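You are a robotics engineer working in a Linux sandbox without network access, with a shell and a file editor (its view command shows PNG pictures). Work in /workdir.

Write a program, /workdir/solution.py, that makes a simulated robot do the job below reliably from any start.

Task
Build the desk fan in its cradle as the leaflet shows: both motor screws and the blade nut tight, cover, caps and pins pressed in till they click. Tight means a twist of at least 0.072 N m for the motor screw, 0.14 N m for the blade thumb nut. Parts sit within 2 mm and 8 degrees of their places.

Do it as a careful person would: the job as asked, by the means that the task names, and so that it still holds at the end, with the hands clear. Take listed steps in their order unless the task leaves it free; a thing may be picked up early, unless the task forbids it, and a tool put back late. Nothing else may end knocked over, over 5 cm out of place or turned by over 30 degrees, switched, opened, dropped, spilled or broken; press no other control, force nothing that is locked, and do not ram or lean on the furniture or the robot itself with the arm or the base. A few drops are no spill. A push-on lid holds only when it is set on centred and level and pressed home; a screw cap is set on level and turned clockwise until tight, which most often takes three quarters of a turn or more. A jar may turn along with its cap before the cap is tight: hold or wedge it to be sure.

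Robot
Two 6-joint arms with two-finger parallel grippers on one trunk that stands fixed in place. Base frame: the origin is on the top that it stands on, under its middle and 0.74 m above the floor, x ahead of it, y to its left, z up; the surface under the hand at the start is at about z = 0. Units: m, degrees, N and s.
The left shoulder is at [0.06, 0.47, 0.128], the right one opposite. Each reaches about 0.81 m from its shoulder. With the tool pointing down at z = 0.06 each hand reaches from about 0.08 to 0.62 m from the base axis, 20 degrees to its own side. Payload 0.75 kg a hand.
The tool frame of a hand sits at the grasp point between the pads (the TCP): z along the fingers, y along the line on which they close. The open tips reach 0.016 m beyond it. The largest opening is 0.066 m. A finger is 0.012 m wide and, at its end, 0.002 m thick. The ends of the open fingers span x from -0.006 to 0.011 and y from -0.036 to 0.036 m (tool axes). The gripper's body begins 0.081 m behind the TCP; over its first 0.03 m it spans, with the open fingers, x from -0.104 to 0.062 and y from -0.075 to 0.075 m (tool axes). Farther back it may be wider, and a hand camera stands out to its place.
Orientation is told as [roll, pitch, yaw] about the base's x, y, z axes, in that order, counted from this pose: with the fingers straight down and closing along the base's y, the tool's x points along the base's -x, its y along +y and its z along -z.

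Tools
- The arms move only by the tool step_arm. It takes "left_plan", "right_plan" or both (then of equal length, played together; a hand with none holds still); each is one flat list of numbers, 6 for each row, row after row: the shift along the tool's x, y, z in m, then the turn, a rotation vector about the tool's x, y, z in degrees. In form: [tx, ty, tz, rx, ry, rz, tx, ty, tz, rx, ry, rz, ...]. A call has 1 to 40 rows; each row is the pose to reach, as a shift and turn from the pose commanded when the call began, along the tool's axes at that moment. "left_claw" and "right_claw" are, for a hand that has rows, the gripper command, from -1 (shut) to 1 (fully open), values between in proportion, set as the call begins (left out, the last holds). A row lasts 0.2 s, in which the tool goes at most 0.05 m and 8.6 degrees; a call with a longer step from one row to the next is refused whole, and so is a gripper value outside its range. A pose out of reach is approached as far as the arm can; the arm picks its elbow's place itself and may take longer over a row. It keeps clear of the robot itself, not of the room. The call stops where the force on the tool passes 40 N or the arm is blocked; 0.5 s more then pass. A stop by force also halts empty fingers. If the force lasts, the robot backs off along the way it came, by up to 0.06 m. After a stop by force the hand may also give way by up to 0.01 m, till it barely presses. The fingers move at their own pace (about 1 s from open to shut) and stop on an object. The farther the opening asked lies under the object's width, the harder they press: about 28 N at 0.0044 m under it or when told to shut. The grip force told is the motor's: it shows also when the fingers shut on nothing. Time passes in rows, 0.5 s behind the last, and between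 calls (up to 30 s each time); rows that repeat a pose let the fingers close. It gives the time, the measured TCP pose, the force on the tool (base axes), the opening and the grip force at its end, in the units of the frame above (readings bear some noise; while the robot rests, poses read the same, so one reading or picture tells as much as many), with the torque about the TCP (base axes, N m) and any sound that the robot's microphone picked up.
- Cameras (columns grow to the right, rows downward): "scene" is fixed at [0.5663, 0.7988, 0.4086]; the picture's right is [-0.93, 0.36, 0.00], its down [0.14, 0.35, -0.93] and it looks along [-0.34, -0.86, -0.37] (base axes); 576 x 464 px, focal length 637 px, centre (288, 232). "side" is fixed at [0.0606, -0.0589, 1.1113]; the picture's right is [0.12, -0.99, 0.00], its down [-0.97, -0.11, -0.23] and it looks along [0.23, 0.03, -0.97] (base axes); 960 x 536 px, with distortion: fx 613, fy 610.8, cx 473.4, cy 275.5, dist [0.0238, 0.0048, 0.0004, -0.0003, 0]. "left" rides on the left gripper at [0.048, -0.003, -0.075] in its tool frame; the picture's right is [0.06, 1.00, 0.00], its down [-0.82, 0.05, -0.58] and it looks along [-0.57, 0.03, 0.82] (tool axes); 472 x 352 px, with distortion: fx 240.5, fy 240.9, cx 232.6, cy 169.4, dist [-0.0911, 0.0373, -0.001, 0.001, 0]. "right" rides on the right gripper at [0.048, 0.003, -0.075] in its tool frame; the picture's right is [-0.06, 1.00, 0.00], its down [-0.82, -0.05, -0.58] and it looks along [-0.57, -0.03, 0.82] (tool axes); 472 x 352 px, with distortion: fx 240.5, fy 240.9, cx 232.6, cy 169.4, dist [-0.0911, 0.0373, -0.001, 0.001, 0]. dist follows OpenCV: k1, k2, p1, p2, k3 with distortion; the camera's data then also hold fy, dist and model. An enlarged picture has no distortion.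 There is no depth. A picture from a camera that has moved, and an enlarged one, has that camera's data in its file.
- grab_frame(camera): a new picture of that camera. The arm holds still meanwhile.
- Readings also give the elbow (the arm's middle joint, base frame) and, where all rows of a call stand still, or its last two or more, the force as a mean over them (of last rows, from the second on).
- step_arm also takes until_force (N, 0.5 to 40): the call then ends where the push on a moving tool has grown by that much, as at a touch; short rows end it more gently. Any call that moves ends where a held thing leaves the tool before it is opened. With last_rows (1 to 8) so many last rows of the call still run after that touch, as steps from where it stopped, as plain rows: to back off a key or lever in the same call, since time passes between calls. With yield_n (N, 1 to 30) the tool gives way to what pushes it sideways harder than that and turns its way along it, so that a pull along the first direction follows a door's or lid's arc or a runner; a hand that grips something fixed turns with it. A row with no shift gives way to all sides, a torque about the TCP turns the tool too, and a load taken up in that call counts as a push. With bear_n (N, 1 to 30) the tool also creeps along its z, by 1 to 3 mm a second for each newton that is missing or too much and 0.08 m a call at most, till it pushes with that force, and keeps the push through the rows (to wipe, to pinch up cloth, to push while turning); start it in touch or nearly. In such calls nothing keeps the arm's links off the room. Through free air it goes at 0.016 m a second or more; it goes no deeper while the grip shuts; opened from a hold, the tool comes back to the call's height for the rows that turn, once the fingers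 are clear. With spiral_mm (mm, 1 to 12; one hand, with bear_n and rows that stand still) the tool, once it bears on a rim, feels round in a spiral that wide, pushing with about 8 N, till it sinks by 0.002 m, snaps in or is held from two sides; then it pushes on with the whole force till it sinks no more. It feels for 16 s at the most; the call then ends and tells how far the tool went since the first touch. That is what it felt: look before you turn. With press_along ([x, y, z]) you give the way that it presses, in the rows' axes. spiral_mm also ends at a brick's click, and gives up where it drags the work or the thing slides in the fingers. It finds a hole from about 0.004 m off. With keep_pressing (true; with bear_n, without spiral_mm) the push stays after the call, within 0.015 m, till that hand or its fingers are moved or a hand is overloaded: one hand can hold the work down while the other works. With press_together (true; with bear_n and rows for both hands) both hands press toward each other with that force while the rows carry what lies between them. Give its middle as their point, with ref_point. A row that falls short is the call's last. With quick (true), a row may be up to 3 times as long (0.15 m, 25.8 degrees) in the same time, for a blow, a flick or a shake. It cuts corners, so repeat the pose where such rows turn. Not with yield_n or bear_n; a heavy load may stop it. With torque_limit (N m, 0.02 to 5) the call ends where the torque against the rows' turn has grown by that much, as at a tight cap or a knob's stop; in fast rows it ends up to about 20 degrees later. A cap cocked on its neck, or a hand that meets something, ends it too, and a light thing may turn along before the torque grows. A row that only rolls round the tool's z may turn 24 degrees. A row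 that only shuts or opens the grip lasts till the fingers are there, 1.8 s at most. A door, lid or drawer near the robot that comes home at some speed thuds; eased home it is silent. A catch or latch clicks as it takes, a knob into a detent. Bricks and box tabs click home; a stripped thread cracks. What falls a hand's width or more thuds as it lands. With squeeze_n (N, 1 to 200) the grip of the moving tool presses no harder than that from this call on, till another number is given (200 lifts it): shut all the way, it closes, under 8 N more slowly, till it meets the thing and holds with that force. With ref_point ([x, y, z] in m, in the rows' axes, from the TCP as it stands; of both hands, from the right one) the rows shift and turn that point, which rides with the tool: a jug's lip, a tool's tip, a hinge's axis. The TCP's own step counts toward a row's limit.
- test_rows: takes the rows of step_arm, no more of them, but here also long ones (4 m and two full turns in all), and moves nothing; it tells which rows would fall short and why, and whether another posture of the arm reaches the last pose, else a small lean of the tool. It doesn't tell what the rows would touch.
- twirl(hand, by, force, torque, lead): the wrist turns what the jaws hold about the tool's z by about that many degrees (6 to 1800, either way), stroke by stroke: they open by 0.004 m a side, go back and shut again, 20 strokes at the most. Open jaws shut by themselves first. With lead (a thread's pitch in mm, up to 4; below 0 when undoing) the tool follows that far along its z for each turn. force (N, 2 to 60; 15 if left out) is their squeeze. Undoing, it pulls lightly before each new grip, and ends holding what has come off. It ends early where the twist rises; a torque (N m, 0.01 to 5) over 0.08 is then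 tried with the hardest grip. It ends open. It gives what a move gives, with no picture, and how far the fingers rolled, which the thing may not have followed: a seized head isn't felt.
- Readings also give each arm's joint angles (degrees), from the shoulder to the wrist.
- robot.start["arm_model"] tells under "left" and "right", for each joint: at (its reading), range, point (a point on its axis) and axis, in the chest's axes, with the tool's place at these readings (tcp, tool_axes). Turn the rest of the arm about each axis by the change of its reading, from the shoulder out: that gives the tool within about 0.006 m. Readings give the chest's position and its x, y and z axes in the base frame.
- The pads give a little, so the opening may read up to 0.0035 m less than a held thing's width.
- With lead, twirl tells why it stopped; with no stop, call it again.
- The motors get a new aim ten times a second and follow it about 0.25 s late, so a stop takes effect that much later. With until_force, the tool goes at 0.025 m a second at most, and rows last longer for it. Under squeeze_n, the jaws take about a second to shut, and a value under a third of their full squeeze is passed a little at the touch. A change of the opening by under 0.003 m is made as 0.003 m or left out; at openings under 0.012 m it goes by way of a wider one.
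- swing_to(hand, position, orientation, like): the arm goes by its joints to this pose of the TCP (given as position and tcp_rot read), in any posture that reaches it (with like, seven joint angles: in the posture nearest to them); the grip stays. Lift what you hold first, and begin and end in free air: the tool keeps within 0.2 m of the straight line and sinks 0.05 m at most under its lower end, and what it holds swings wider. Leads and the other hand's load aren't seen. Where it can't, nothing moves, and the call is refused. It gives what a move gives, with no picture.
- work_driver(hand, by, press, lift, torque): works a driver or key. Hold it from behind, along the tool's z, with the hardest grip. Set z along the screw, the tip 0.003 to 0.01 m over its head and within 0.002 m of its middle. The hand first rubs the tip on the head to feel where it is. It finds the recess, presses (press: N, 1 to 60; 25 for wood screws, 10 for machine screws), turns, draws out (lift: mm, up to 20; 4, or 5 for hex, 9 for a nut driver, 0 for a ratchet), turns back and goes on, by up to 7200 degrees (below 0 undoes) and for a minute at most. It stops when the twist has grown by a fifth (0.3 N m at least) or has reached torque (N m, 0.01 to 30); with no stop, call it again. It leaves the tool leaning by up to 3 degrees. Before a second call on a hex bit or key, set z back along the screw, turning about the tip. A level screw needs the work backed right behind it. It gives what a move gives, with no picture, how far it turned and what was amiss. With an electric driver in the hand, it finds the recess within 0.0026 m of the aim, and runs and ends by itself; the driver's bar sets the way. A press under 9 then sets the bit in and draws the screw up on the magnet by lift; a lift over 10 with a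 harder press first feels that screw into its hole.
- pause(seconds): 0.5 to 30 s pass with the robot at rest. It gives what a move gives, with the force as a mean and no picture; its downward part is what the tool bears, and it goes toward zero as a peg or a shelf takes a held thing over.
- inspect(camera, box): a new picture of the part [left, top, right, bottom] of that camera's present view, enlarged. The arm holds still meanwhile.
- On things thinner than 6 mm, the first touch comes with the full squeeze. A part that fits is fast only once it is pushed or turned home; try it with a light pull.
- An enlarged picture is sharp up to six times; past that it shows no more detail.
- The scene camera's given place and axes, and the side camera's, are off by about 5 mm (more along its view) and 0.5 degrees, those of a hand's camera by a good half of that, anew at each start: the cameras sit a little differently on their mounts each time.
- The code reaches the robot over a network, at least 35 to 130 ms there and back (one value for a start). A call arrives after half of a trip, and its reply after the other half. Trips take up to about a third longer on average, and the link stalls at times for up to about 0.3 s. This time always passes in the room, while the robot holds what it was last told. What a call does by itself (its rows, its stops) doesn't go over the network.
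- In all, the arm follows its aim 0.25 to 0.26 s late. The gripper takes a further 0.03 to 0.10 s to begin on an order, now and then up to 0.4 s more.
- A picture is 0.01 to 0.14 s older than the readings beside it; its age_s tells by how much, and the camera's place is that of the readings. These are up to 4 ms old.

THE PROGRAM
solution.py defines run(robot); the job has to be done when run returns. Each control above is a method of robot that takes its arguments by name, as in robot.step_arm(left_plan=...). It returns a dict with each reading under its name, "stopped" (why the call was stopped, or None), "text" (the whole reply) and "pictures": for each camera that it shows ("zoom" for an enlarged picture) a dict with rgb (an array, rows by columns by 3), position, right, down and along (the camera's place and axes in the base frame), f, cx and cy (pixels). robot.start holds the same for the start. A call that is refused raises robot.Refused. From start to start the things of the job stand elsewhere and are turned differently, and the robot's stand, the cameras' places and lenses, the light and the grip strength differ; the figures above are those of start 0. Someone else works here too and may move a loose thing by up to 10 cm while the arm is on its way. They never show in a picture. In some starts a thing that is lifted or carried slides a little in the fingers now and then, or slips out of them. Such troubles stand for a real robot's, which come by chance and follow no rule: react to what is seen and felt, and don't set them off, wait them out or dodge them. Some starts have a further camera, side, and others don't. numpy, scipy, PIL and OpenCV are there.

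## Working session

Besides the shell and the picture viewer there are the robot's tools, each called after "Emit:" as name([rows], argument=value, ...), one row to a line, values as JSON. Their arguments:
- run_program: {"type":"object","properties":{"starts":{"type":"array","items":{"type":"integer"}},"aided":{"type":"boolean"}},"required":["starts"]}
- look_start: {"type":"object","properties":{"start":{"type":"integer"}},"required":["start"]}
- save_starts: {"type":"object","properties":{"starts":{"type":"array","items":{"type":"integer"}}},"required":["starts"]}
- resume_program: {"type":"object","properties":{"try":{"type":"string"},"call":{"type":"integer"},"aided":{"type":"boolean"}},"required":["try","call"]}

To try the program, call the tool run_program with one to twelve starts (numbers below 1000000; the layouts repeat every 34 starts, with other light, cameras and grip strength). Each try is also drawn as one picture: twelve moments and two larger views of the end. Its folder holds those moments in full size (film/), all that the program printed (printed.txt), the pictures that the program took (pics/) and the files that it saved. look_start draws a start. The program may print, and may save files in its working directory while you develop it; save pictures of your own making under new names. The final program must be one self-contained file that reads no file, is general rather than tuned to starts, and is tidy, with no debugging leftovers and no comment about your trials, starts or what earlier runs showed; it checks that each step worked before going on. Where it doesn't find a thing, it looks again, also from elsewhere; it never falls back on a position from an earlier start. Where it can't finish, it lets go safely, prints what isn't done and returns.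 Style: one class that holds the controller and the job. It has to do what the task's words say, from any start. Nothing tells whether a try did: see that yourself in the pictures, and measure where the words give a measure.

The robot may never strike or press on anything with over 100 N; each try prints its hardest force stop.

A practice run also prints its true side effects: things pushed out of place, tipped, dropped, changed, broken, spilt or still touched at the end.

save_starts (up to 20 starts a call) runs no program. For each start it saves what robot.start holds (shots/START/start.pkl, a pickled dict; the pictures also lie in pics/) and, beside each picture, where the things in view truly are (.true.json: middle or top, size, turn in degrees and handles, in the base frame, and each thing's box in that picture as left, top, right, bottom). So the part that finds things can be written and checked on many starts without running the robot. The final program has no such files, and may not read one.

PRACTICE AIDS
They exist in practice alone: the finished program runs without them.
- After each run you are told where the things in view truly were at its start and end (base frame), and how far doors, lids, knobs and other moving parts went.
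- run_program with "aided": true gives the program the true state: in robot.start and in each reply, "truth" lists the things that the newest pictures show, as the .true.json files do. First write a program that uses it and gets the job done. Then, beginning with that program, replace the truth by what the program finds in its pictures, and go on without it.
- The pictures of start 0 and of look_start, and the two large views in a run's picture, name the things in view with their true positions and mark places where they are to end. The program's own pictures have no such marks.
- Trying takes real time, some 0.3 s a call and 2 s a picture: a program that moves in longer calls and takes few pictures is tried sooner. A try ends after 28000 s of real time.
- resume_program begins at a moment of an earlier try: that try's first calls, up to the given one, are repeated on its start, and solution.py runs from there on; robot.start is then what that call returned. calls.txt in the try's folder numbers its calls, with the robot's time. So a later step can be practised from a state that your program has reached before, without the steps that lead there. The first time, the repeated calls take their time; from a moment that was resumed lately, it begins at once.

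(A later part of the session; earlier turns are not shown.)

```bash
cd /workdir; cat src/20_robot.py
```

```text
class FanBuilder:
    def __init__(self, robot):
        self.robot, self.reply = robot, robot.start
        self.random = np.random.default_rng(0)
        self.blocks = {name: np.array(blocks, float) for name, blocks in BENCH.items()}
        self.left, self.right = self.arms = [self.new_arm("left", 1), self.new_arm("right", -1)]
        self.things, self.heard, self.shaft = [], [], None
        self.add_thing(DRIVER, shift(-0.0045, 0.424, 0.006))
        self.note(robot.start)
        self.note_stands()

    def new_arm(self, name, side):
        lens = self.reply["pictures"][name]
        arm = SimpleNamespace(name=name, side=side, stand=shift(0.06, side * 0.47, 0.128), load=None,
                              signs=np.array([-side, 1, 1, -side, 1, -side]), aim=self.told_pose(name),
                              lag=np.array([PLAY, -PLAY]), way=np.zeros(6, int), errors=np.zeros(18), sights=[],
                              size=np.array(lens["rgb"].shape[1::-1]), lens=lens,
                              parked=PARKED * (side, 1, 1, 1, 1, 1), adrift=False)
        arm.told_mount = inverse(arm.aim) @ self.told_camera(lens)
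        arm.base, arm.zeros, arm.mount = self.geometry(arm, arm.errors)
        return arm

    # -------------------------------------------------------------- readings

    def told_pose(self, name):
        pose = shift(*self.reply[name + "_position"])
        pose[:3, :3] = Rotation.from_euler("xyz", self.reply[name + "_tcp_rot"], degrees=True).as_matrix()
        return pose @ DOWN

    @staticmethod
    def told_camera(shot):
        pose = shift(*shot["position"])
        pose[:3, :3] = Rotation.from_matrix(np.c_[shot["right"], shot["down"], shot["along"]]).as_matrix()
        return pose

    @staticmethod
    def geometry(arm, errors):
        """The shoulder's pose in the cradle's frame, the joint zeros and the camera's mount."""
        return shift(-0.293, 0.02) @ arm.stand @ motion(errors[:6]), errors[6:12], arm.told_mount @ motion(errors[12:])

    def told_angles(self, arm, pose):
        """The read joint angles, sharpened by a read tool pose."""
        angles = np.radians(np.delete(self.reply[arm.name + "_joint angles"], 2)) * arm.signs
        frames = chain(arm.stand, angles)
        miss = np.r_[pose[:3, 3] - frames[6, :3, 3], step_of(pose @ inverse(frames[6]))[3:]]
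        weight = np.array([20, 20, 20, 3, 3, 3])
        rows = np.r_[jacobian(frames, pose[:3, 3]) * weight[:, None], np.eye(6)]
        return angles + np.linalg.lstsq(rows, np.r_[miss * weight, np.zeros(6)], rcond=None)[0]

    def note(self, reply):
        self.reply = reply
        self.heard.append(reply.get("heard") or "")
        for arm in self.arms:
            arm.read = self.told_angles(arm, self.told_pose(arm.name))
            arm.width = reply[arm.name + "_width"]
        return reply

    def note_stands(self):
        middle = (self.left.base[:2, 3] + self.right.base[:2, 3]) / 2 / MM
        self.blocks["pole"] = np.array([(middle[0] - 60, middle[1], 0, 58, 58, 58, 40),
                                        (middle[0] - 70, middle[1], 0, 40, 30, 10, 2000)])
        for arm in self.arms:
            x, y = arm.base[:2, 3] / MM
            self.blocks[arm.name + " base"] = np.array([(x, y, 0, 104, 104, 90, 25), (x, y, 0, 72, 72, 72, 160),
                                                        (x - 140, y, 0, 60, 50, 0, 90)])

    @staticmethod
    def angles(arm):
        return arm.read + arm.zeros

    def tool(self, arm):
        """Where the tool truly is, in the cradle's frame."""
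        return chain(arm.base, self.angles(arm))[6]

    def other(self, arm):
        return self.right if arm is self.left else self.left

    # ------------------------------------------------------------ clearances

    def balls(self, arm, angles, width, load):
        """Centres (posture, ball) and radii of the arm's body, then its fingers, then its load."""
        fingers = np.vstack([(FINGER * MM + (0, width / 2, 0, 0)) * (1, side, 1, 1) for side in (1, -1)])
        balls = [BODY[:, 1:] * MM, fingers]
        if load is not None:
            balls.append(np.c_[apply(load.pose, load.part.balls[:, :3]), load.part.balls[:, 3]])
        balls = np.vstack(balls)
        owners = np.r_[BODY[:, 0], np.full(len(balls) - len(BODY), 6)].astype(int)
        frames = chain(arm.base, np.atleast_2d(angles))[:, owners]
        return np.einsum("nbij,bj->nbi", frames[..., :3, :3], balls[:, :3]) + frames[..., :3, 3], balls[:, 3]

    def gaps(self, centres, ignore=(), blocks=None):
        """The distance from each point to the nearest block."""
        if blocks is None:
            blocks = np.vstack([blocks for name, blocks in self.blocks.items() if name not in ignore])
        x, y, yaw, length, width, corner, top = (blocks * (MM, MM, DEG, MM, MM, MM, MM)).T
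        dx, dy = centres[..., :1] - x, centres[..., 1:2] - y
        u = np.abs(dx * np.cos(yaw) + dy * np.sin(yaw)) - length + corner
        v = np.abs(dy * np.cos(yaw) - dx * np.sin(yaw)) - width + corner
        beside = np.hypot(np.maximum(u, 0), np.maximum(v, 0)) + np.minimum(np.maximum(u, v), 0) - corner
        above = centres[..., 2:] - top
        inside = np.minimum(np.maximum(beside, above), 0)
        return (np.hypot(np.maximum(beside, 0), np.maximum(above, 0)) + inside).min(-1)

    def clearance(self, arm, angles, width=None, load=None, touching=None, alone=False):
        """For each posture the least gaps of the arm's body and of its fingers with their load.

        touching: the blocks that fingers and load may touch, as they then may the table.
        """
        width = arm.width if width is None else width
        centres, radii = self.balls(arm, angles, width, load)
        count = len(BODY)
        body = np.minimum(self.gaps(centres[:, :count]), centres[:, :count, 2])
        tips = self.gaps(centres[:, count:], touching or ())
        gaps = np.c_[body, np.minimum(tips, centres[:, count:, 2]) if touching is None else tips] - radii
        hand, upper = slice(11, None), slice(0, 3)
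        own = norm(centres[:, hand, None] - centres[:, None, upper]) - radii[hand, None] - radii[upper]
        gaps[:, hand] = np.minimum(gaps[:, hand], own.min(2))
        if norm(centres[:, count, :2] - arm.base[:2, 3]).min() < 0.25:
            told = self.balls(arm, angles - arm.zeros, width, None)[0][:, hand] - (*arm.base[:2, 3], 0)
            barred = (self.gaps(told, blocks=KEEP_OUT) - radii[hand][:told.shape[1]]).min(1)
            gaps[:, 1] = np.minimum(gaps[:, 1], barred)
        if not alone:
            mate = self.other(arm)
            others, sizes = self.balls(mate, self.angles(mate), mate.width, mate.load)
            near = norm(others[0, :, None] - centres[:, 13]).min(1) < 0.5
            if near.any():
                apart = norm(centres[:, :, None] - others[0, near]) - sizes[near] - radii[:, None]
                gaps = np.minimum(gaps, apart.min(2) - 8 * MM)
        frames = chain(arm.base, np.atleast_2d(angles))
        gaps[:, 0] = ((frames[:, 4, :3, 3] - frames[:, 0, :3, 3]) * frames[:, 0, :3, 0]).sum(1) - WRIST_OUT
        return gaps[:, :count].min(1), gaps[:, count:].min(1)

    def room(self, arm, angles, **options):
        return np.minimum(*self.clearance(arm, angles, load=arm.load, **options))

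    # ---------------------------------------------------------------- moving

    @staticmethod
    def spread_out(arm, corners, stride):
        """Postures along the joint-space path, at most a stride (m, or 3 rad per m) apart."""
        path = [corners[0]]
        for start, end in zip(corners, corners[1:]):
            tools = chain(arm.base, np.linspace(start, end, 9))[:, 6]
            turns = norm(np.diff(tools[:, :3, :3], axis=0).reshape(8, 9)) / np.sqrt(2)
            longest = max(norm(np.diff(tools[:, :3, 3], axis=0)).max(), turns.max() / 3, np.abs(end - start).max() / 32)
            path += list(np.linspace(start, end, int(8 * longest / stride) + 2)[1:])

    def route(self, arm, goal, margin=18 * MM):
        """The corners of a free joint-space path to the goal."""
        start = self.angles(arm)
        ends = self.room(arm, [start, goal])

        def free(corners):
            path = self.spread_out(arm, corners, 0.02)
            away = [np.abs(path - end).max(1) * 0.08 for end in (start, goal)]
            needed = np.minimum(margin, np.minimum(ends[0] + away[0], ends[1] + away[1]) - 2 * MM)
            return (self.room(arm, path) > needed).all()

        def lifted(angles, height):
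            higher = posture(arm.base, raised(chain(arm.base, angles)[6], height))
            return angles - (0, height * 2, 0, 0, 0, 0) if higher is None else higher

        if free([start, goal]):
            return [start, goal]
        hubs = np.array([lifted(end, height) for end in (start, goal) for height in (0.04, 0.1, 0.18)])
        centres = np.vstack([hubs, hubs[[1, 4]].mean(0), start, goal, arm.parked])
        outward, inward, tried = [], [], set()
        for spread in (0.1, 0.15, 0.2, 0.3, 0.4, 0.5, 0.6):
            hubs = hubs[self.room(arm, hubs) > min(margin, ends.min() + 5 * MM)]
            outward += [tuple(hub) for hub in hubs if free([start, hub])]
            inward += [tuple(hub) for hub in hubs if free([hub, goal])]
            ways = [np.array([start, *pair, goal]) for pair in set(itertools.product(outward, inward)) - tried]
            for way in sorted(ways, key=lambda way: norm(np.diff(way, axis=0)).sum())[:40]:
                tried.add((tuple(way[1]), tuple(way[2])))
                if free(way[1:3]):
                    return way
            hubs = np.clip(self.random.normal(np.tile(centres, (3, 1)), spread), LOWEST, HIGHEST)
        raise Trouble(f"no free way for the {arm.name} arm")

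    def step(self, arm, rows, **options):
        try:
            stopped = self.note(self.robot.step_arm(**{arm.name + "_plan": rows}, **options))["stopped"]
        except self.robot.Refused as refusal:
            raise Trouble(f"a move was refused: {refusal}") from refusal
        if stopped:
            self.halt(stopped)

    def halt(self, reason):
        for arm in self.arms:
            arm.aim, arm.adrift = self.told_pose(arm.name), True
        raise Trouble(reason)

    def anchor(self, arm):
        """Makes the robot's aim known again after a stop, by a swing to where the arm is."""
        orientation = Rotation.from_matrix((arm.aim @ DOWN)[:3, :3]).as_euler("xyz", degrees=True)
        with contextlib.suppress(self.robot.Refused):
            reply = self.robot.swing_to(hand=arm.name, position=arm.aim[:3, 3].tolist(), orientation=orientation.tolist(),
                                        like=list(self.reply[arm.name + "_joint angles"]))
            arm.adrift = bool(self.note(reply)["stopped"])

    def send(self, arm, poses, **options):
        """Commands the poses, given as the robot reads them, one to a row."""
        if arm.adrift:
            self.anchor(arm)
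        while poses:
            rows = [step_of(inverse(arm.aim) @ pose) / (1, 1, 1, DEG, DEG, DEG) for pose in poses[:40]]
            rows = list(itertools.takewhile(lambda row: norm(row[3:]) < 165, rows))
            self.step(arm, np.ravel(rows).tolist(), **options)
            arm.aim, poses = poses[len(rows) - 1], poses[len(rows):]

    def aim_at(self, arm, aims, **options):
        """Commands the joint angles, given as the robot reads them."""
        poses = [arm.aim]
        for pose in chain(arm.stand, aims)[:, 6]:
            step = step_of(inverse(poses[-1]) @ pose)
            count = int(max(norm(step[:3]) / 0.049, norm(step[3:]) / (8.5 * DEG))) + 1
            poses += [blend(poses[-1], pose, (i + 1) / count) for i in range(count)]
        self.send(arm, poses[1:], **options)

    def drive(self, arm, path, push=0.0, rest=0, learn=True, **options):
        """Runs through the postures, each joint aimed ahead by what friction holds it back."""
        aims, before = [], self.angles(arm)
        for angles in path:
            change = angles - before
            arm.way = np.where(np.abs(change) > 0.08 * DEG, change > 0, arm.way).astype(int)
            aims.append(angles - arm.zeros - arm.lag[arm.way, range(6)])
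            before = np.where(np.abs(change) > 0.08 * DEG, angles, before)
        aims[-1] = aims[-1] + push
        self.aim_at(arm, aims + aims[-1:] * rest, **options)
        if np.abs(self.angles(arm) - path[-1]).max() > 15 * DEG:
            self.halt(f"the {arm.name} arm didn't follow")
        if learn:
            miss = np.clip(self.angles(arm) - path[-1], -1.2 * DEG, 1.2 * DEG)
            arm.lag[arm.way, range(6)] += 0.55 * miss
            arm.lag[1 - arm.way, range(6)] += 0.25 * miss
            middle, play = arm.lag.mean(0), np.clip((arm.lag[0] - arm.lag[1]) / 2, 0.5 * PLAY, 1.6 * PLAY)
            arm.lag = np.array([middle + play, middle - play])

    def travel(self, arm, pose, rest=1):
        """Takes the tool to the pose through free air."""
        goal = pose if np.ndim(pose) == 1 else posture(arm.base, pose)
        if goal is None:
            raise Trouble(f"out of the {arm.name} arm's reach")
        path = self.spread_out(arm, self.route(arm, goal), 0.04)
        ease = [path[-1] + (path[-2] - path[-1]) * 0.25] if len(path) > 2 else []
        self.drive(arm, [*path[1:-1], *ease, goal], rest=rest)

    def line(self, arm, pose, stride):
        start = self.tool(arm)
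        step = step_of(inverse(start) @ pose)
        count = int(max(norm(step[:3]), norm(step[3:]) / 4) / stride) + 1
        path = [posture(arm.base, blend(start, pose, (i + 1) / count)) for i in range(count)]
        if path[-1] is None:
            raise Trouble(f"out of the {arm.name} arm's reach")
        return [angles for angles in path if angles is not None]

    def glide(self, arm, pose, stride=0.012, **options):
        """Takes the tool straight to the pose."""
        self.drive(arm, self.line(arm, pose, stride), **options)

    def settle(self, arm, pose, within=0.5, point=FINGER_ENDS, height=1.2, tries=10):
        """Nudges the arm till a point of the tool is that near (mm) to its place, sideways and in height."""
        lag = arm.lag.copy()
        for attempt in range(tries + 1):
            miss = (apply(self.tool(arm), point) - apply(pose, point)) / MM
            if attempt > 2 and norm(miss) > 6:
                arm.lag = lag
                raise Trouble(f"something holds the {arm.name} arm back")
            if norm(miss[:2]) < within and abs(miss[2]) < height or attempt == tries:
                return norm(miss[:2])
            self.glide(arm, pose, rest=1)

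    def roll(self, arm, angle, stride=23, rest=0, sink=0.0, **options):
        """Turns the last joint alone, clockwise as seen from behind; returns how far it trails (degrees)."""
        shares = np.linspace(0, 1, int(abs(angle) / stride) + 2)[1:].tolist() + [1] * rest
        self.send(arm, [arm.aim @ turn(z=angle * share) @ shift(z=sink * share) for share in shares], **options)
        return np.degrees(self.told_angles(arm, arm.aim)[5] - arm.read[5])

    def set_claw(self, arm, width):
        self.step(arm, [0.0] * 6, **{arm.name + "_claw": float(np.clip(width / 0.033 - 1, -1, 1))})

    def park(self, arm):
        if np.abs(self.angles(arm) - arm.parked).max() > 4 * DEG:
            self.travel(arm, arm.parked, rest=0)

    def pushing(self, arm, point, force):
        """The joint offsets that make the arm push down at a point with that force."""
        return -force * jacobian(chain(arm.base, self.angles(arm)), point)[2] / STIFFNESS

    def relax(self, arm):
        """Aims the arm at where it is, so that it pushes no more."""
        self.drive(arm, [self.angles(arm)], push=arm.lag[arm.way, range(6)] - arm.lag.mean(0), rest=1, learn=False)

    def press(self, arm, goal, point, forces, rest=3):
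        """Pushes down with each force in turn, keeping the tool plumb with the goal; yields after each.

        point: where it pushes, in the tool's frame. What it yields is how far (mm) that is above its goal.
        """
        def height():
            return apply(self.tool(arm), point)[2] - apply(goal, point)[2]

        trim = np.zeros(6)
        for force in forces:
            plumb = posture(arm.base, raised(goal, height()))
            if plumb is None:
                raise Trouble(f"out of the {arm.name} arm's reach")
            trim = np.clip(trim + 0.7 * (plumb - self.angles(arm)), -1.5 * DEG, 1.5 * DEG)
            push = self.pushing(arm, apply(goal, point), force)
            friction = arm.lag.mean(0) + np.array([0, -1, -1, 0, 0, 0]) * np.sign(push) * PLAY
            self.aim_at(arm, [plumb - arm.zeros - friction + push + trim] * (1 + rest))
            yield height() / MM
```

```bash
cd /workdir; cat src/30_vision.py src/40_look.py src/42_survey.py
```

```text
    # ---------------------------------------------------------- edge fitting

    @staticmethod
    def project(picture, points):
        """Pixels and depths of points."""
        seen = apply(picture.view, points)
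        depth = np.maximum(seen[..., 2], 1e-3)
        return seen[..., :2] / depth[..., None] * picture.f + picture.centre, depth

    @staticmethod
    def hides(model, points, eye):
        """Whether the model stands between the eye and each point (all in its frame)."""
        way = unit(eye - points)
        if not model.top:
            probes = points[:, None] + way[:, None] * np.arange(0.8, 34, 1.2)[:, None] * MM
            hidden = np.zeros(len(points), bool)
            for a, b, ra, rb, _ in model.tubes:
                share = (probes - a) @ (b - a) / norm(b - a) ** 2
                off = norm(probes - a - share[..., None] * (b - a))
                hidden |= ((share > 0) & (share < 1) & (off < ra + (rb - ra) * share - 0.35 * MM)).any(1)
            return hidden
        rise = np.maximum(way[:, 2], 0.05)
        near = np.maximum((model.floor - points[:, 2]) / rise, 1.2 * MM)
        far = np.minimum((model.top - points[:, 2]) / rise, norm(eye - points))
        run = near[:, None] + np.maximum(far - near, 0)[:, None] * np.linspace(0, 1, 48) ** 1.5
        probes = points[:, None] + way[:, None] * run[..., None]
        cells = np.clip(np.round(probes[..., :2] / MM * 2 + 400).astype(int), 0, 799)
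        return (model.relief[cells[..., 1], cells[..., 0]] > probes[..., 2] + 0.3 * MM).any(1)

    @staticmethod
    def behind_fingers(picture, points):
        """Whether a finger stands between the camera and each point."""
        both = np.vstack([inverse(picture.view)[:3, 3], points])
        hidden = np.zeros(len(points), bool)
        for (tool, width), side in itertools.product(picture.hands, (1, -1)):
            local = apply(inverse(tool), both) * (1, side, 1) - (0, width / 2, 0)
            outside = local @ FINGER_WEDGE[:, :3].T - FINGER_WEDGE[:, 3]
            at_eye, at_point = outside[0], outside[1:]
            slope = at_point - at_eye
            cut = -at_eye / np.where(np.abs(slope) < 1e-12, 1e-12, slope)
            enter = np.where(slope < 0, cut, 0).max(1)
            leave = np.where(slope >= 0, cut, 1).min(1)
            hidden |= np.maximum(enter, 0) < np.minimum(leave, 1)
        return hidden

    def edges(self, model, pose, picture, screens=()):
        """The model's edge points that the picture can show, with tangents and tints."""
        eye = inverse(picture.view @ pose)[:3, 3]
        points, tangents, tints = [model.points], [model.tangents], [model.tints]
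        for a, b, ra, rb, tint in model.tubes:
            axis = unit(b - a)
            across = eye - a - axis * ((eye - a) @ axis)
            lean = (ra + (rb - ra) * ((eye - a) @ axis) / norm(b - a)) / max(norm(across), 1e-6)
            if abs(lean) < 0.9:
                count = max(int(norm(b - a) / model.step), 2)
                share = ((np.arange(count) + 0.5) / count)[:, None]
                for side in (1, -1):
                    out = unit(across) * lean + side * np.cross(axis, unit(across)) * np.sqrt(1 - lean ** 2)
                    start, end = a + out * ra, b + out * rb
                    points.append(start + (end - start) * share)
                    tangents.append(np.tile(side * unit(end - start), (count, 1)))
                    tints.append(np.tile(tint, (count, 1)))
        points, tangents, tints = np.vstack(points), np.vstack(tangents), np.vstack(tints)
        pixels, depth = self.project(picture, apply(pose, points))
        shown = (pixels > 4).all(1) & (pixels < np.array(picture.image.shape[1::-1]) - 5).all(1) & (depth > 0.02)
        points, tangents, tints = points[shown], tangents[shown], tints[shown]
        shown = ~self.hides(model, points, eye) & ~self.behind_fingers(picture, apply(pose, points))
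        for other, place in screens:
            into = inverse(place) @ pose
            shown &= ~self.hides(other, apply(into, points), apply(into, eye))
        return points[shown], tangents[shown], tints[shown]

    def outline(self, picture, pose, points, tangents):
        """Pixels, outward normals and pixels per metre of edge points."""
        pixels, depth = self.project(picture, apply(pose, points))
        along = unit(self.project(picture, apply(pose, points + tangents * 1e-4))[0] - pixels)
        return pixels, np.c_[-along[:, 1], along[:, 0]], picture.f / depth

    @staticmethod
    def match(picture, pixels, normals, tints, reach):
        """For each edge point the offset (px) and contrast of the best edge within its reach (px)."""
        span = int(np.clip(np.ceil(reach.max()), 2, 40)) + 4
        offsets = np.arange(-span, span + 1)
        along = np.c_[normals[:, 1], -normals[:, 0]]
        line = pixels[:, None] + normals[:, None] * offsets[:, None]
        profile = 0
        for aside in (-1.5, 0, 1.5):
            at = (line + aside * along[:, None]).astype(np.float32)
            profile = profile + cv2.remap(picture.image, at, None, cv2.INTER_LINEAR,
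                                          borderMode=cv2.BORDER_REPLICATE) / 3
        fall = profile[:, :-2] - profile[:, 2:]
        sharp = norm(fall - cv2.blur(fall, (7, 1), borderType=cv2.BORDER_REPLICATE)) * 1.5
        fall = np.where(tints.any(1)[:, None], np.einsum("nkc,nc->nk", fall, tints), sharp)
        before, here, after = fall[:, :-2], fall[:, 1:-1], fall[:, 2:]
        offsets = offsets[2:-2]
        peak = (here > before) & (here >= after) & (np.abs(offsets) <= reach[:, None] + 1)
        strong = np.maximum(np.where(peak, here, 0).max(1, keepdims=True), 1e-6)
        merit = np.where(peak, np.minimum(here / strong, 0.6), 0) * np.exp(-(offsets / reach[:, None]) ** 2)
        rows, best = np.arange(len(pixels)), merit.argmax(1)
        a, b, c = before[rows, best], here[rows, best], after[rows, best]
        fine = np.clip((a - c) / np.minimum(2 * (a - 2 * b + c), -1e-6), -0.5, 0.5)
        return offsets[best] + fine, np.where(merit[rows, best] > 0, b, 0)

    def fit(self, model, pictures, guess, slack, reach, screens=(), prior=None):
        """Fits the model's pose to the pictures.

        slack: how far (mm, degrees; the model's axes) it may lie from the prior pose.
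        reach: how far (mm) from the guess its edges are sought at first.
        The result tells the share of the edges that were found, the share found exactly, a merit
        to choose among fits by, and how sure the pose is.
        """
        pose, prior = guess, guess if prior is None else prior
        stiffness = 1 / np.r_[np.array(slack, float) * UNITS, model.doubt] ** 2
        result = SimpleNamespace(pose=guess, share=0.0, count=0, shown=0, exact=0.0, merit=0.0, grip=np.zeros((6, 6)))
        reaches = [reach] + [r for r in (4.0, 2.5, 1.5, 1.0) if r < reach] + [0.7, 0.6]
        for number, reach in enumerate(reaches):
            if number in (0, 2):
                sets = [(p, *self.edges(model, pose, p, screens)) for p in pictures]
                sets = [s for s in sets if len(s[1])]
            if not sets:
                return result
            rows, misses, contrasts, noises = [], [], [], []
            for picture, points, tangents, tints in sets:
                pixels, normals, scale = self.outline(picture, pose, points, tangents)
                offset, contrast = self.match(picture, pixels, normals, tints, np.maximum(reach * MM * scale, 1.5))
                to_camera = picture.view @ pose
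                seen = apply(to_camera, points)
                pull = np.c_[normals, -(normals * seen[:, :2]).sum(1) / seen[:, 2]] @ to_camera[:3, :3]
                rows.append(np.c_[pull, np.cross(points, pull), (pull * (points - model.middle)).sum(1)])
                misses.append(offset / scale)
                contrasts.append(contrast)
                noises.append(np.hypot(0.25 / scale, 0.08 * MM))
            rows, misses, contrasts, noises = (np.concatenate(x) for x in (rows, misses, contrasts, noises))
            trust = np.clip((contrasts - 1.0) / 4.0, 0, 1)
            away, change = np.r_[step_of(inverse(prior) @ pose), 0], np.zeros(7)
            for limit in (1.2, 0.8, 0.6, 0.45):
                limit = np.maximum(limit * reach * MM, 4 * noises)
                weight = trust * np.clip(1 - ((misses - rows @ change) / limit) ** 2, 0, 1) ** 2 / (3 * noises) ** 2
                grip = rows.T @ (rows * weight[:, None])
                change = np.linalg.solve(grip + np.diag(stiffness), rows.T @ (weight * misses) - stiffness * away)
            pose = pose @ motion(change[:6])
        off = np.abs(misses - rows @ change) / noises
        found, exact = trust * (off < 3), trust * np.exp(-off ** 2 / 2)
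        return SimpleNamespace(pose=pose, share=found.mean(), count=found.sum(), shown=len(found), exact=exact.mean(),
                               merit=exact.sum() * exact.mean(), grip=grip[:6, :6])

    def search(self, model, picture, guess, radius, yaws, grain, keep=3, screens=()):
        """The best few poses among the guess shifted (mm) and turned on the level."""
        pivot = shift(*apply(guess, model.middle))
        blur = max(0.55 * grain * MM * picture.f / self.project(picture, pivot[:3, 3])[1], 0.6)
        shrink = min(1.0, 1.2 / blur)
        image = cv2.resize(picture.image, None, fx=shrink, fy=shrink, interpolation=cv2.INTER_AREA)
        image = cv2.GaussianBlur(image, (0, 0), blur * shrink)
        fine = min(1.0, 2.2 * shrink)
        edges = self.grain_of(cv2.resize(picture.image, None, fx=fine, fy=fine, interpolation=cv2.INTER_AREA))
        edges = cv2.resize(cv2.GaussianBlur(edges, (0, 0), blur * fine), image.shape[1::-1]) * max(blur * fine, 1) * 1.5
        slopes = np.dstack([cv2.Sobel(image, cv2.CV_32F, 1, 0) / 4, cv2.Sobel(image, cv2.CV_32F, 0, 1) / 4, edges])
        slopes[[0, -1]] = slopes[:, [0, -1]] = 0
        side = np.arange(-int(radius / grain), int(radius / grain) + 1) * grain * MM
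        grid = np.array([(x, y, 0) for x in side for y in side if np.hypot(x, y) <= radius * MM + 1e-9])
        found, listed = [], np.inf
        for yaw in yaws:
            pose = pivot @ turn(z=yaw) @ inverse(pivot) @ guess
            if abs(yaw - listed) > 20:
                listed, shown = yaw, self.edges(model, pose, picture, screens)
                points, tangents, tints = (x[::max(len(shown[0]) // 90, 1)] for x in shown)
            if len(points) < 8:
                continue
            pixels, normals, _ = self.outline(picture, pose, points, tangents)
            at = np.round((self.project(picture, apply(pose, points) + grid[:, None])[0] + 0.5) * shrink - 0.5).astype(int)
            slope = slopes[np.clip(at[..., 1], 0, len(image) - 1), np.clip(at[..., 0], 0, image.shape[1] - 1)]
            (x, y), fall = normals.T, -((slope[..., :3] * normals[:, :1] + slope[..., 3:6] * normals[:, 1:]) * tints).sum(2)
            sharp = slope[..., 6] * (x * x - y * y) + slope[..., 7] * 2 * x * y
            score = np.where(tints.any(1), fall / (np.abs(fall) + 4), sharp).mean(1)
            found.append((score.max(), shift(*grid[score.argmax()]) @ pose, points))
        best = []
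        for _, pose, points in sorted(found, key=lambda item: -item[0]):
            if all(norm(apply(pose, points) - apply(other, points)).max() > 4 * grain * MM for other in best):
                best.append(pose)
            if len(best) == keep:
                break
        return best

    # --------------------------------------------------------------- looking

    def picture(self, arm, points=None, margin=6.0, most=5.0):
        """An undistorted picture from a hand's camera, enlarged to the points with a margin (mm)."""
        size, lens = arm.size, arm.lens
        low, high = np.zeros(2), size
        if points is not None:
            seen = apply(inverse(self.tool(arm) @ arm.mount), points)
            depth = np.maximum(seen[:, 2:], 0.02)
            rays = np.clip(np.vstack([(seen[:, :2] + way * margin * MM) / depth for way in (1, -1)]), -1.2, 1.2)
            square = (rays ** 2).sum(1, keepdims=True)
            pixels = rays * (1 + lens["dist"][0] * square + lens["dist"][1] * square ** 2) * lens["f"]
            pixels = np.clip(pixels + (lens["cx"], lens["cy"]), 0, size)
            span = size * np.clip((np.ptp(pixels, axis=0) / size).max(), 1 / most, 1)
            low = np.clip((pixels.min(0) + pixels.max(0) - span) / 2, 0, size - span)
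            high = low + span
        return self.snap(arm, low, high)

    def snap(self, arm, low, high):
        shot = self.robot.inspect(camera=arm.name, box=np.r_[low, high].tolist())["pictures"]["zoom"]
        read = self.told_angles(arm, self.told_camera(shot) @ inverse(arm.told_mount))
        tool, mate = chain(arm.base, read + arm.zeros)[6], self.other(arm)
        image = shot["rgb"].astype(np.float32)
        return SimpleNamespace(image=cv2.GaussianBlur(image, (0, 0), 0.7), f=shot["f"], read=read, tool=tool,
                               centre=np.array([shot["cx"], shot["cy"]]) - 0.5, view=inverse(tool @ arm.mount),
                               hands=[(tool, arm.width), (self.tool(mate), mate.width)])

    def eye_pose(self, arm, target, distance, roll=0.0, slant=(0.0, 0.0), up=0.25):
        """The tool pose from which the camera sees the target, above the fingers, from that far.

        slant: the line of sight's lean (degrees) outward from the shoulder and to the left of that.
        roll: the camera's turn about that line; at 0 the fingers are on the shoulder's side.
        """
        out = np.degrees(np.arctan2(*(np.array(target) - arm.base[:3, 3])[1::-1]))
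        sight = shift(*target) @ turn(z=out) @ turn(slant[1], -slant[0]) @ turn(z=roll - 90) @ turn(x=180)
        return sight @ shift(z=-distance) @ turn(x=-np.degrees(np.arctan(up))) @ inverse(arm.mount)

    # ----------------------------------------------------------- calibration

    def match_readings(self):
        """Learns how the told places of the cameras go with the told tool poses."""
        steps = {arm.name: [] for arm in self.arms}
        for _ in range(4):
            self.note(self.robot.pause(seconds=1.5))
            for arm in self.arms:
                shot = self.robot.inspect(camera=arm.name, box=[0, 0, *arm.size.tolist()])["pictures"]["zoom"]
                steps[arm.name].append(step_of(inverse(self.told_pose(arm.name) @ arm.told_mount) @ self.told_camera(shot)))
        for arm in self.arms:
            arm.told_mount = arm.told_mount @ motion(np.mean(steps[arm.name][1:], 0))

    def recalibrate(self, arm):
        """Fits the arm's errors to all its sights of the cradle."""
        reads = np.array([sight.read for sight in arm.sights])

        def misses(errors):
            base, zeros, mount = self.geometry(arm, errors)
            cameras = chain(base, reads + zeros)[:, 6] @ mount
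            return np.array([sight.scale @ step_of(camera @ sight.cradle) for sight, camera in zip(arm.sights, cameras)])

        for number in range(6):
            miss = misses(arm.errors)
            trust = 1 / np.sqrt(1 + (miss ** 2).sum(1, keepdims=True) / (15 if number > 2 else np.inf))
            slopes = np.array([((misses(arm.errors + step) - miss) * trust).ravel() for step in np.eye(18) * 1e-6]).T / 1e-6
            rows = np.r_[slopes, np.diag(1 / DOUBT)]
            arm.errors = arm.errors - np.linalg.lstsq(rows, np.r_[(miss * trust).ravel(), arm.errors / DOUBT], rcond=None)[0]
        arm.base, arm.zeros, arm.mount = self.geometry(arm, arm.errors)
        self.note_stands()
        return (misses(arm.errors) ** 2).sum(1)

    def sight_cradle(self, arm):
        """Finds the cradle in a new picture and adds that to the arm's sights."""
        count = len(arm.sights)
        picture = self.picture(arm) if count < 2 else self.picture(arm, CRADLE.points, 25 if count < 4 else 8)
        tries = [(12, 2, (0,))] * (count > 3) + [(40, 3, (-4, 0, 4))] * (count > 0) + [(110, 4.5, range(-8, 9, 4))]
        for radius, grain, yaws in tries:
            fits = []
            for guess in self.search(CRADLE, picture, shift(), radius, yaws, grain):
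                for lean in [(0, 0)] + [(4, 0), (-4, 0), (0, 4), (0, -4)] * (radius > 20):
                    rough = self.fit(CRADLE, [picture], guess @ turn(*lean), (20, 20, 20, 5, 5, 5), 3 * grain)
                    fits.append(self.fit(CRADLE, [picture], rough.pose, (20, 20, 20, 5, 5, 5), 3))
            best = max(fits, key=lambda fit: fit.count, default=None)
            if best and best.share > 0.62 and best.count > 200:
                noise = 2 * np.linalg.inv(best.grip) + np.diag(np.array([0.25, 0.25, 0.25, 0.06, 0.06, 0.06]) * UNITS) ** 2
                arm.sights.append(SimpleNamespace(read=picture.read, cradle=picture.view @ best.pose,
                                                  scale=np.linalg.inv(np.linalg.cholesky(noise))))
                return self.recalibrate(arm)

    def calibrate(self, arm):
        """Looks at the cradle from many sides to learn where the arm and its camera truly are."""
        views = [(0.36, 0, (10, 0)), (0.34, 60, (15, 0)), (0.34, -60, (15, 0)), (0.3, 0, (-5, 15)), (0.3, 180, (15, 0)),
                 (0.27, 110, (30, -15)), (0.27, -110, (30, 15)), (0.3, 0, (30, -20)), (0.25, 90, (0, 10)),
                 (0.25, -90, (0, -10)), (0.24, 150, (-5, -12)), (0.24, -150, (35, 12)), (0.26, 30, (20, 25)),
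                 (0.26, -30, (-5, -22)), (0.3, 75, (35, 0)), (0.3, -75, (5, 20)), (0.33, 20, (0, 0))]
        for distance, roll, slant in views:
            for _ in range(40):
                goal = posture(arm.base, self.eye_pose(arm, (0.015, 0, 0), distance, roll, slant, 0.3))
                if goal is not None and self.room(arm, goal) > 0.03 and chain(arm.base, goal)[6, 2, 3] > 0.11:
                    self.travel(arm, goal, rest=2)
                    misses = self.sight_cradle(arm)
                    if misses is not None and (misses < 25).sum() >= 12:
                        return
                    break
                distance, roll = distance + self.random.normal(0.002, 0.01), roll + self.random.normal(0, 8)
                slant = slant + self.random.normal((1, 0), 3)
        if len(arm.sights) < 6:
            raise Trouble("the cradle wasn't found")


    # ---------------------------------------------------------------- survey

    def go_and_see(self, arm, target, distance, floor, slant=(0, 0), scatter=14):
        """Takes the arm to a free posture in which its camera sees the target; tells whether there was one.

        floor: the least height of the tool. scatter: how far (degrees) the slant may stray.
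        """
        self.park(self.other(arm))
        best = (np.inf, None)
        for attempt in range(260):
            if attempt > 90 and best[1] is not None:
                break
            away = self.random.normal(0, scatter * (0.4 + attempt / 130), 2)
            far = distance * self.random.uniform(0.92, 1.08 + attempt / 1000)
            pose = self.eye_pose(arm, target, far, self.random.uniform(-180, 180), away + slant)
            goal = posture(arm.base, pose)
            if goal is None or pose[2, 3] < floor or goal[2] < 30 * DEG:
                continue
            cost = norm(away) / 10 + np.abs(goal - self.angles(arm)).max() * 0.5
            if cost < best[0] and self.room(arm, goal).min() > 0.022:
                sight = np.linspace(target, (pose @ arm.mount)[:3, 3], 12)[4:]
                if self.gaps(sight).min() > 0.012:
                    best = (cost, goal)
        if best[1] is not None:
            self.travel(arm, best[1], rest=3)
        return best[1] is not None

    def nearer(self, point):
        """Both arms, the one nearer to the point first."""
        return sorted(self.arms, key=lambda arm: norm(arm.base[:2, 3] - point[:2]))

    def panorama(self, arm):
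        """Four enlarged pictures of what lies beyond the fingers, joined into one."""
        tiles = [self.snap(arm, arm.size * corner, arm.size * np.add(corner, 0.35))
                 for corner in itertools.product((0.18, 0.47), (0.02, 0.31))]
        whole, size = SimpleNamespace(**vars(tiles[-1])), np.array(tiles[0].image.shape[1::-1])
        rays = np.array([(np.array([(0, 0), size]) - tile.centre) / tile.f for tile in tiles])
        low, high = np.sort(rays[:, 0], 0)[1], np.sort(rays[:, 1], 0)[-2]
        whole.centre, total = -low * whole.f, 0
        fade = np.outer(*(np.minimum(np.arange(n), np.arange(n)[::-1]) + 0.01 for n in size[::-1])).astype(np.float32)
        for tile in tiles:
            scale = whole.f / tile.f
            layers = np.dstack([tile.image * fade[..., None], fade])
            total = total + cv2.warpAffine(layers, np.c_[np.eye(2) * scale, whole.centre - tile.centre * scale],
                                           ((high - low) * whole.f).astype(int))
        whole.image = total[..., :3] / np.maximum(total[..., 3:], 1e-6)
        return whole

    def note_leaflet(self, pictures):
        """Narrows the room kept for the leaflet to where it stands."""
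        guesses = [guess for picture in pictures for guess in self.search(LEAFLET, picture, shift(0.195), 60, range(-12, 13), 4, 2)]
        fits = [self.fit(LEAFLET, pictures, guess, (30, 30, 1, 0.3, 0.3, 5), 8) for guess in guesses]
        best = max(fits, key=lambda fit: fit.count, default=None)
        if best and best.share > 0.7 and best.count > 60:
            self.blocks["leaflet"] = np.array([(*apply(best.pose, (0.1 + 0.006 * i, 0, 0))[:2] / MM, heading(best.pose),
                                                102 - 6 * i, 213, 0, 26 + 20.8 * i) for i in range(13)])

    def sweep(self, spots):
        """Overlapping pictures of the bench round the spots."""
        pictures = []
        for arm in self.arms:
            for x, y in spots:
                if (y > 0) == (arm is self.left) and self.go_and_see(arm, (x, y, 0), 0.29, 0.12):
                    pictures.append(self.panorama(arm))
        return pictures
```

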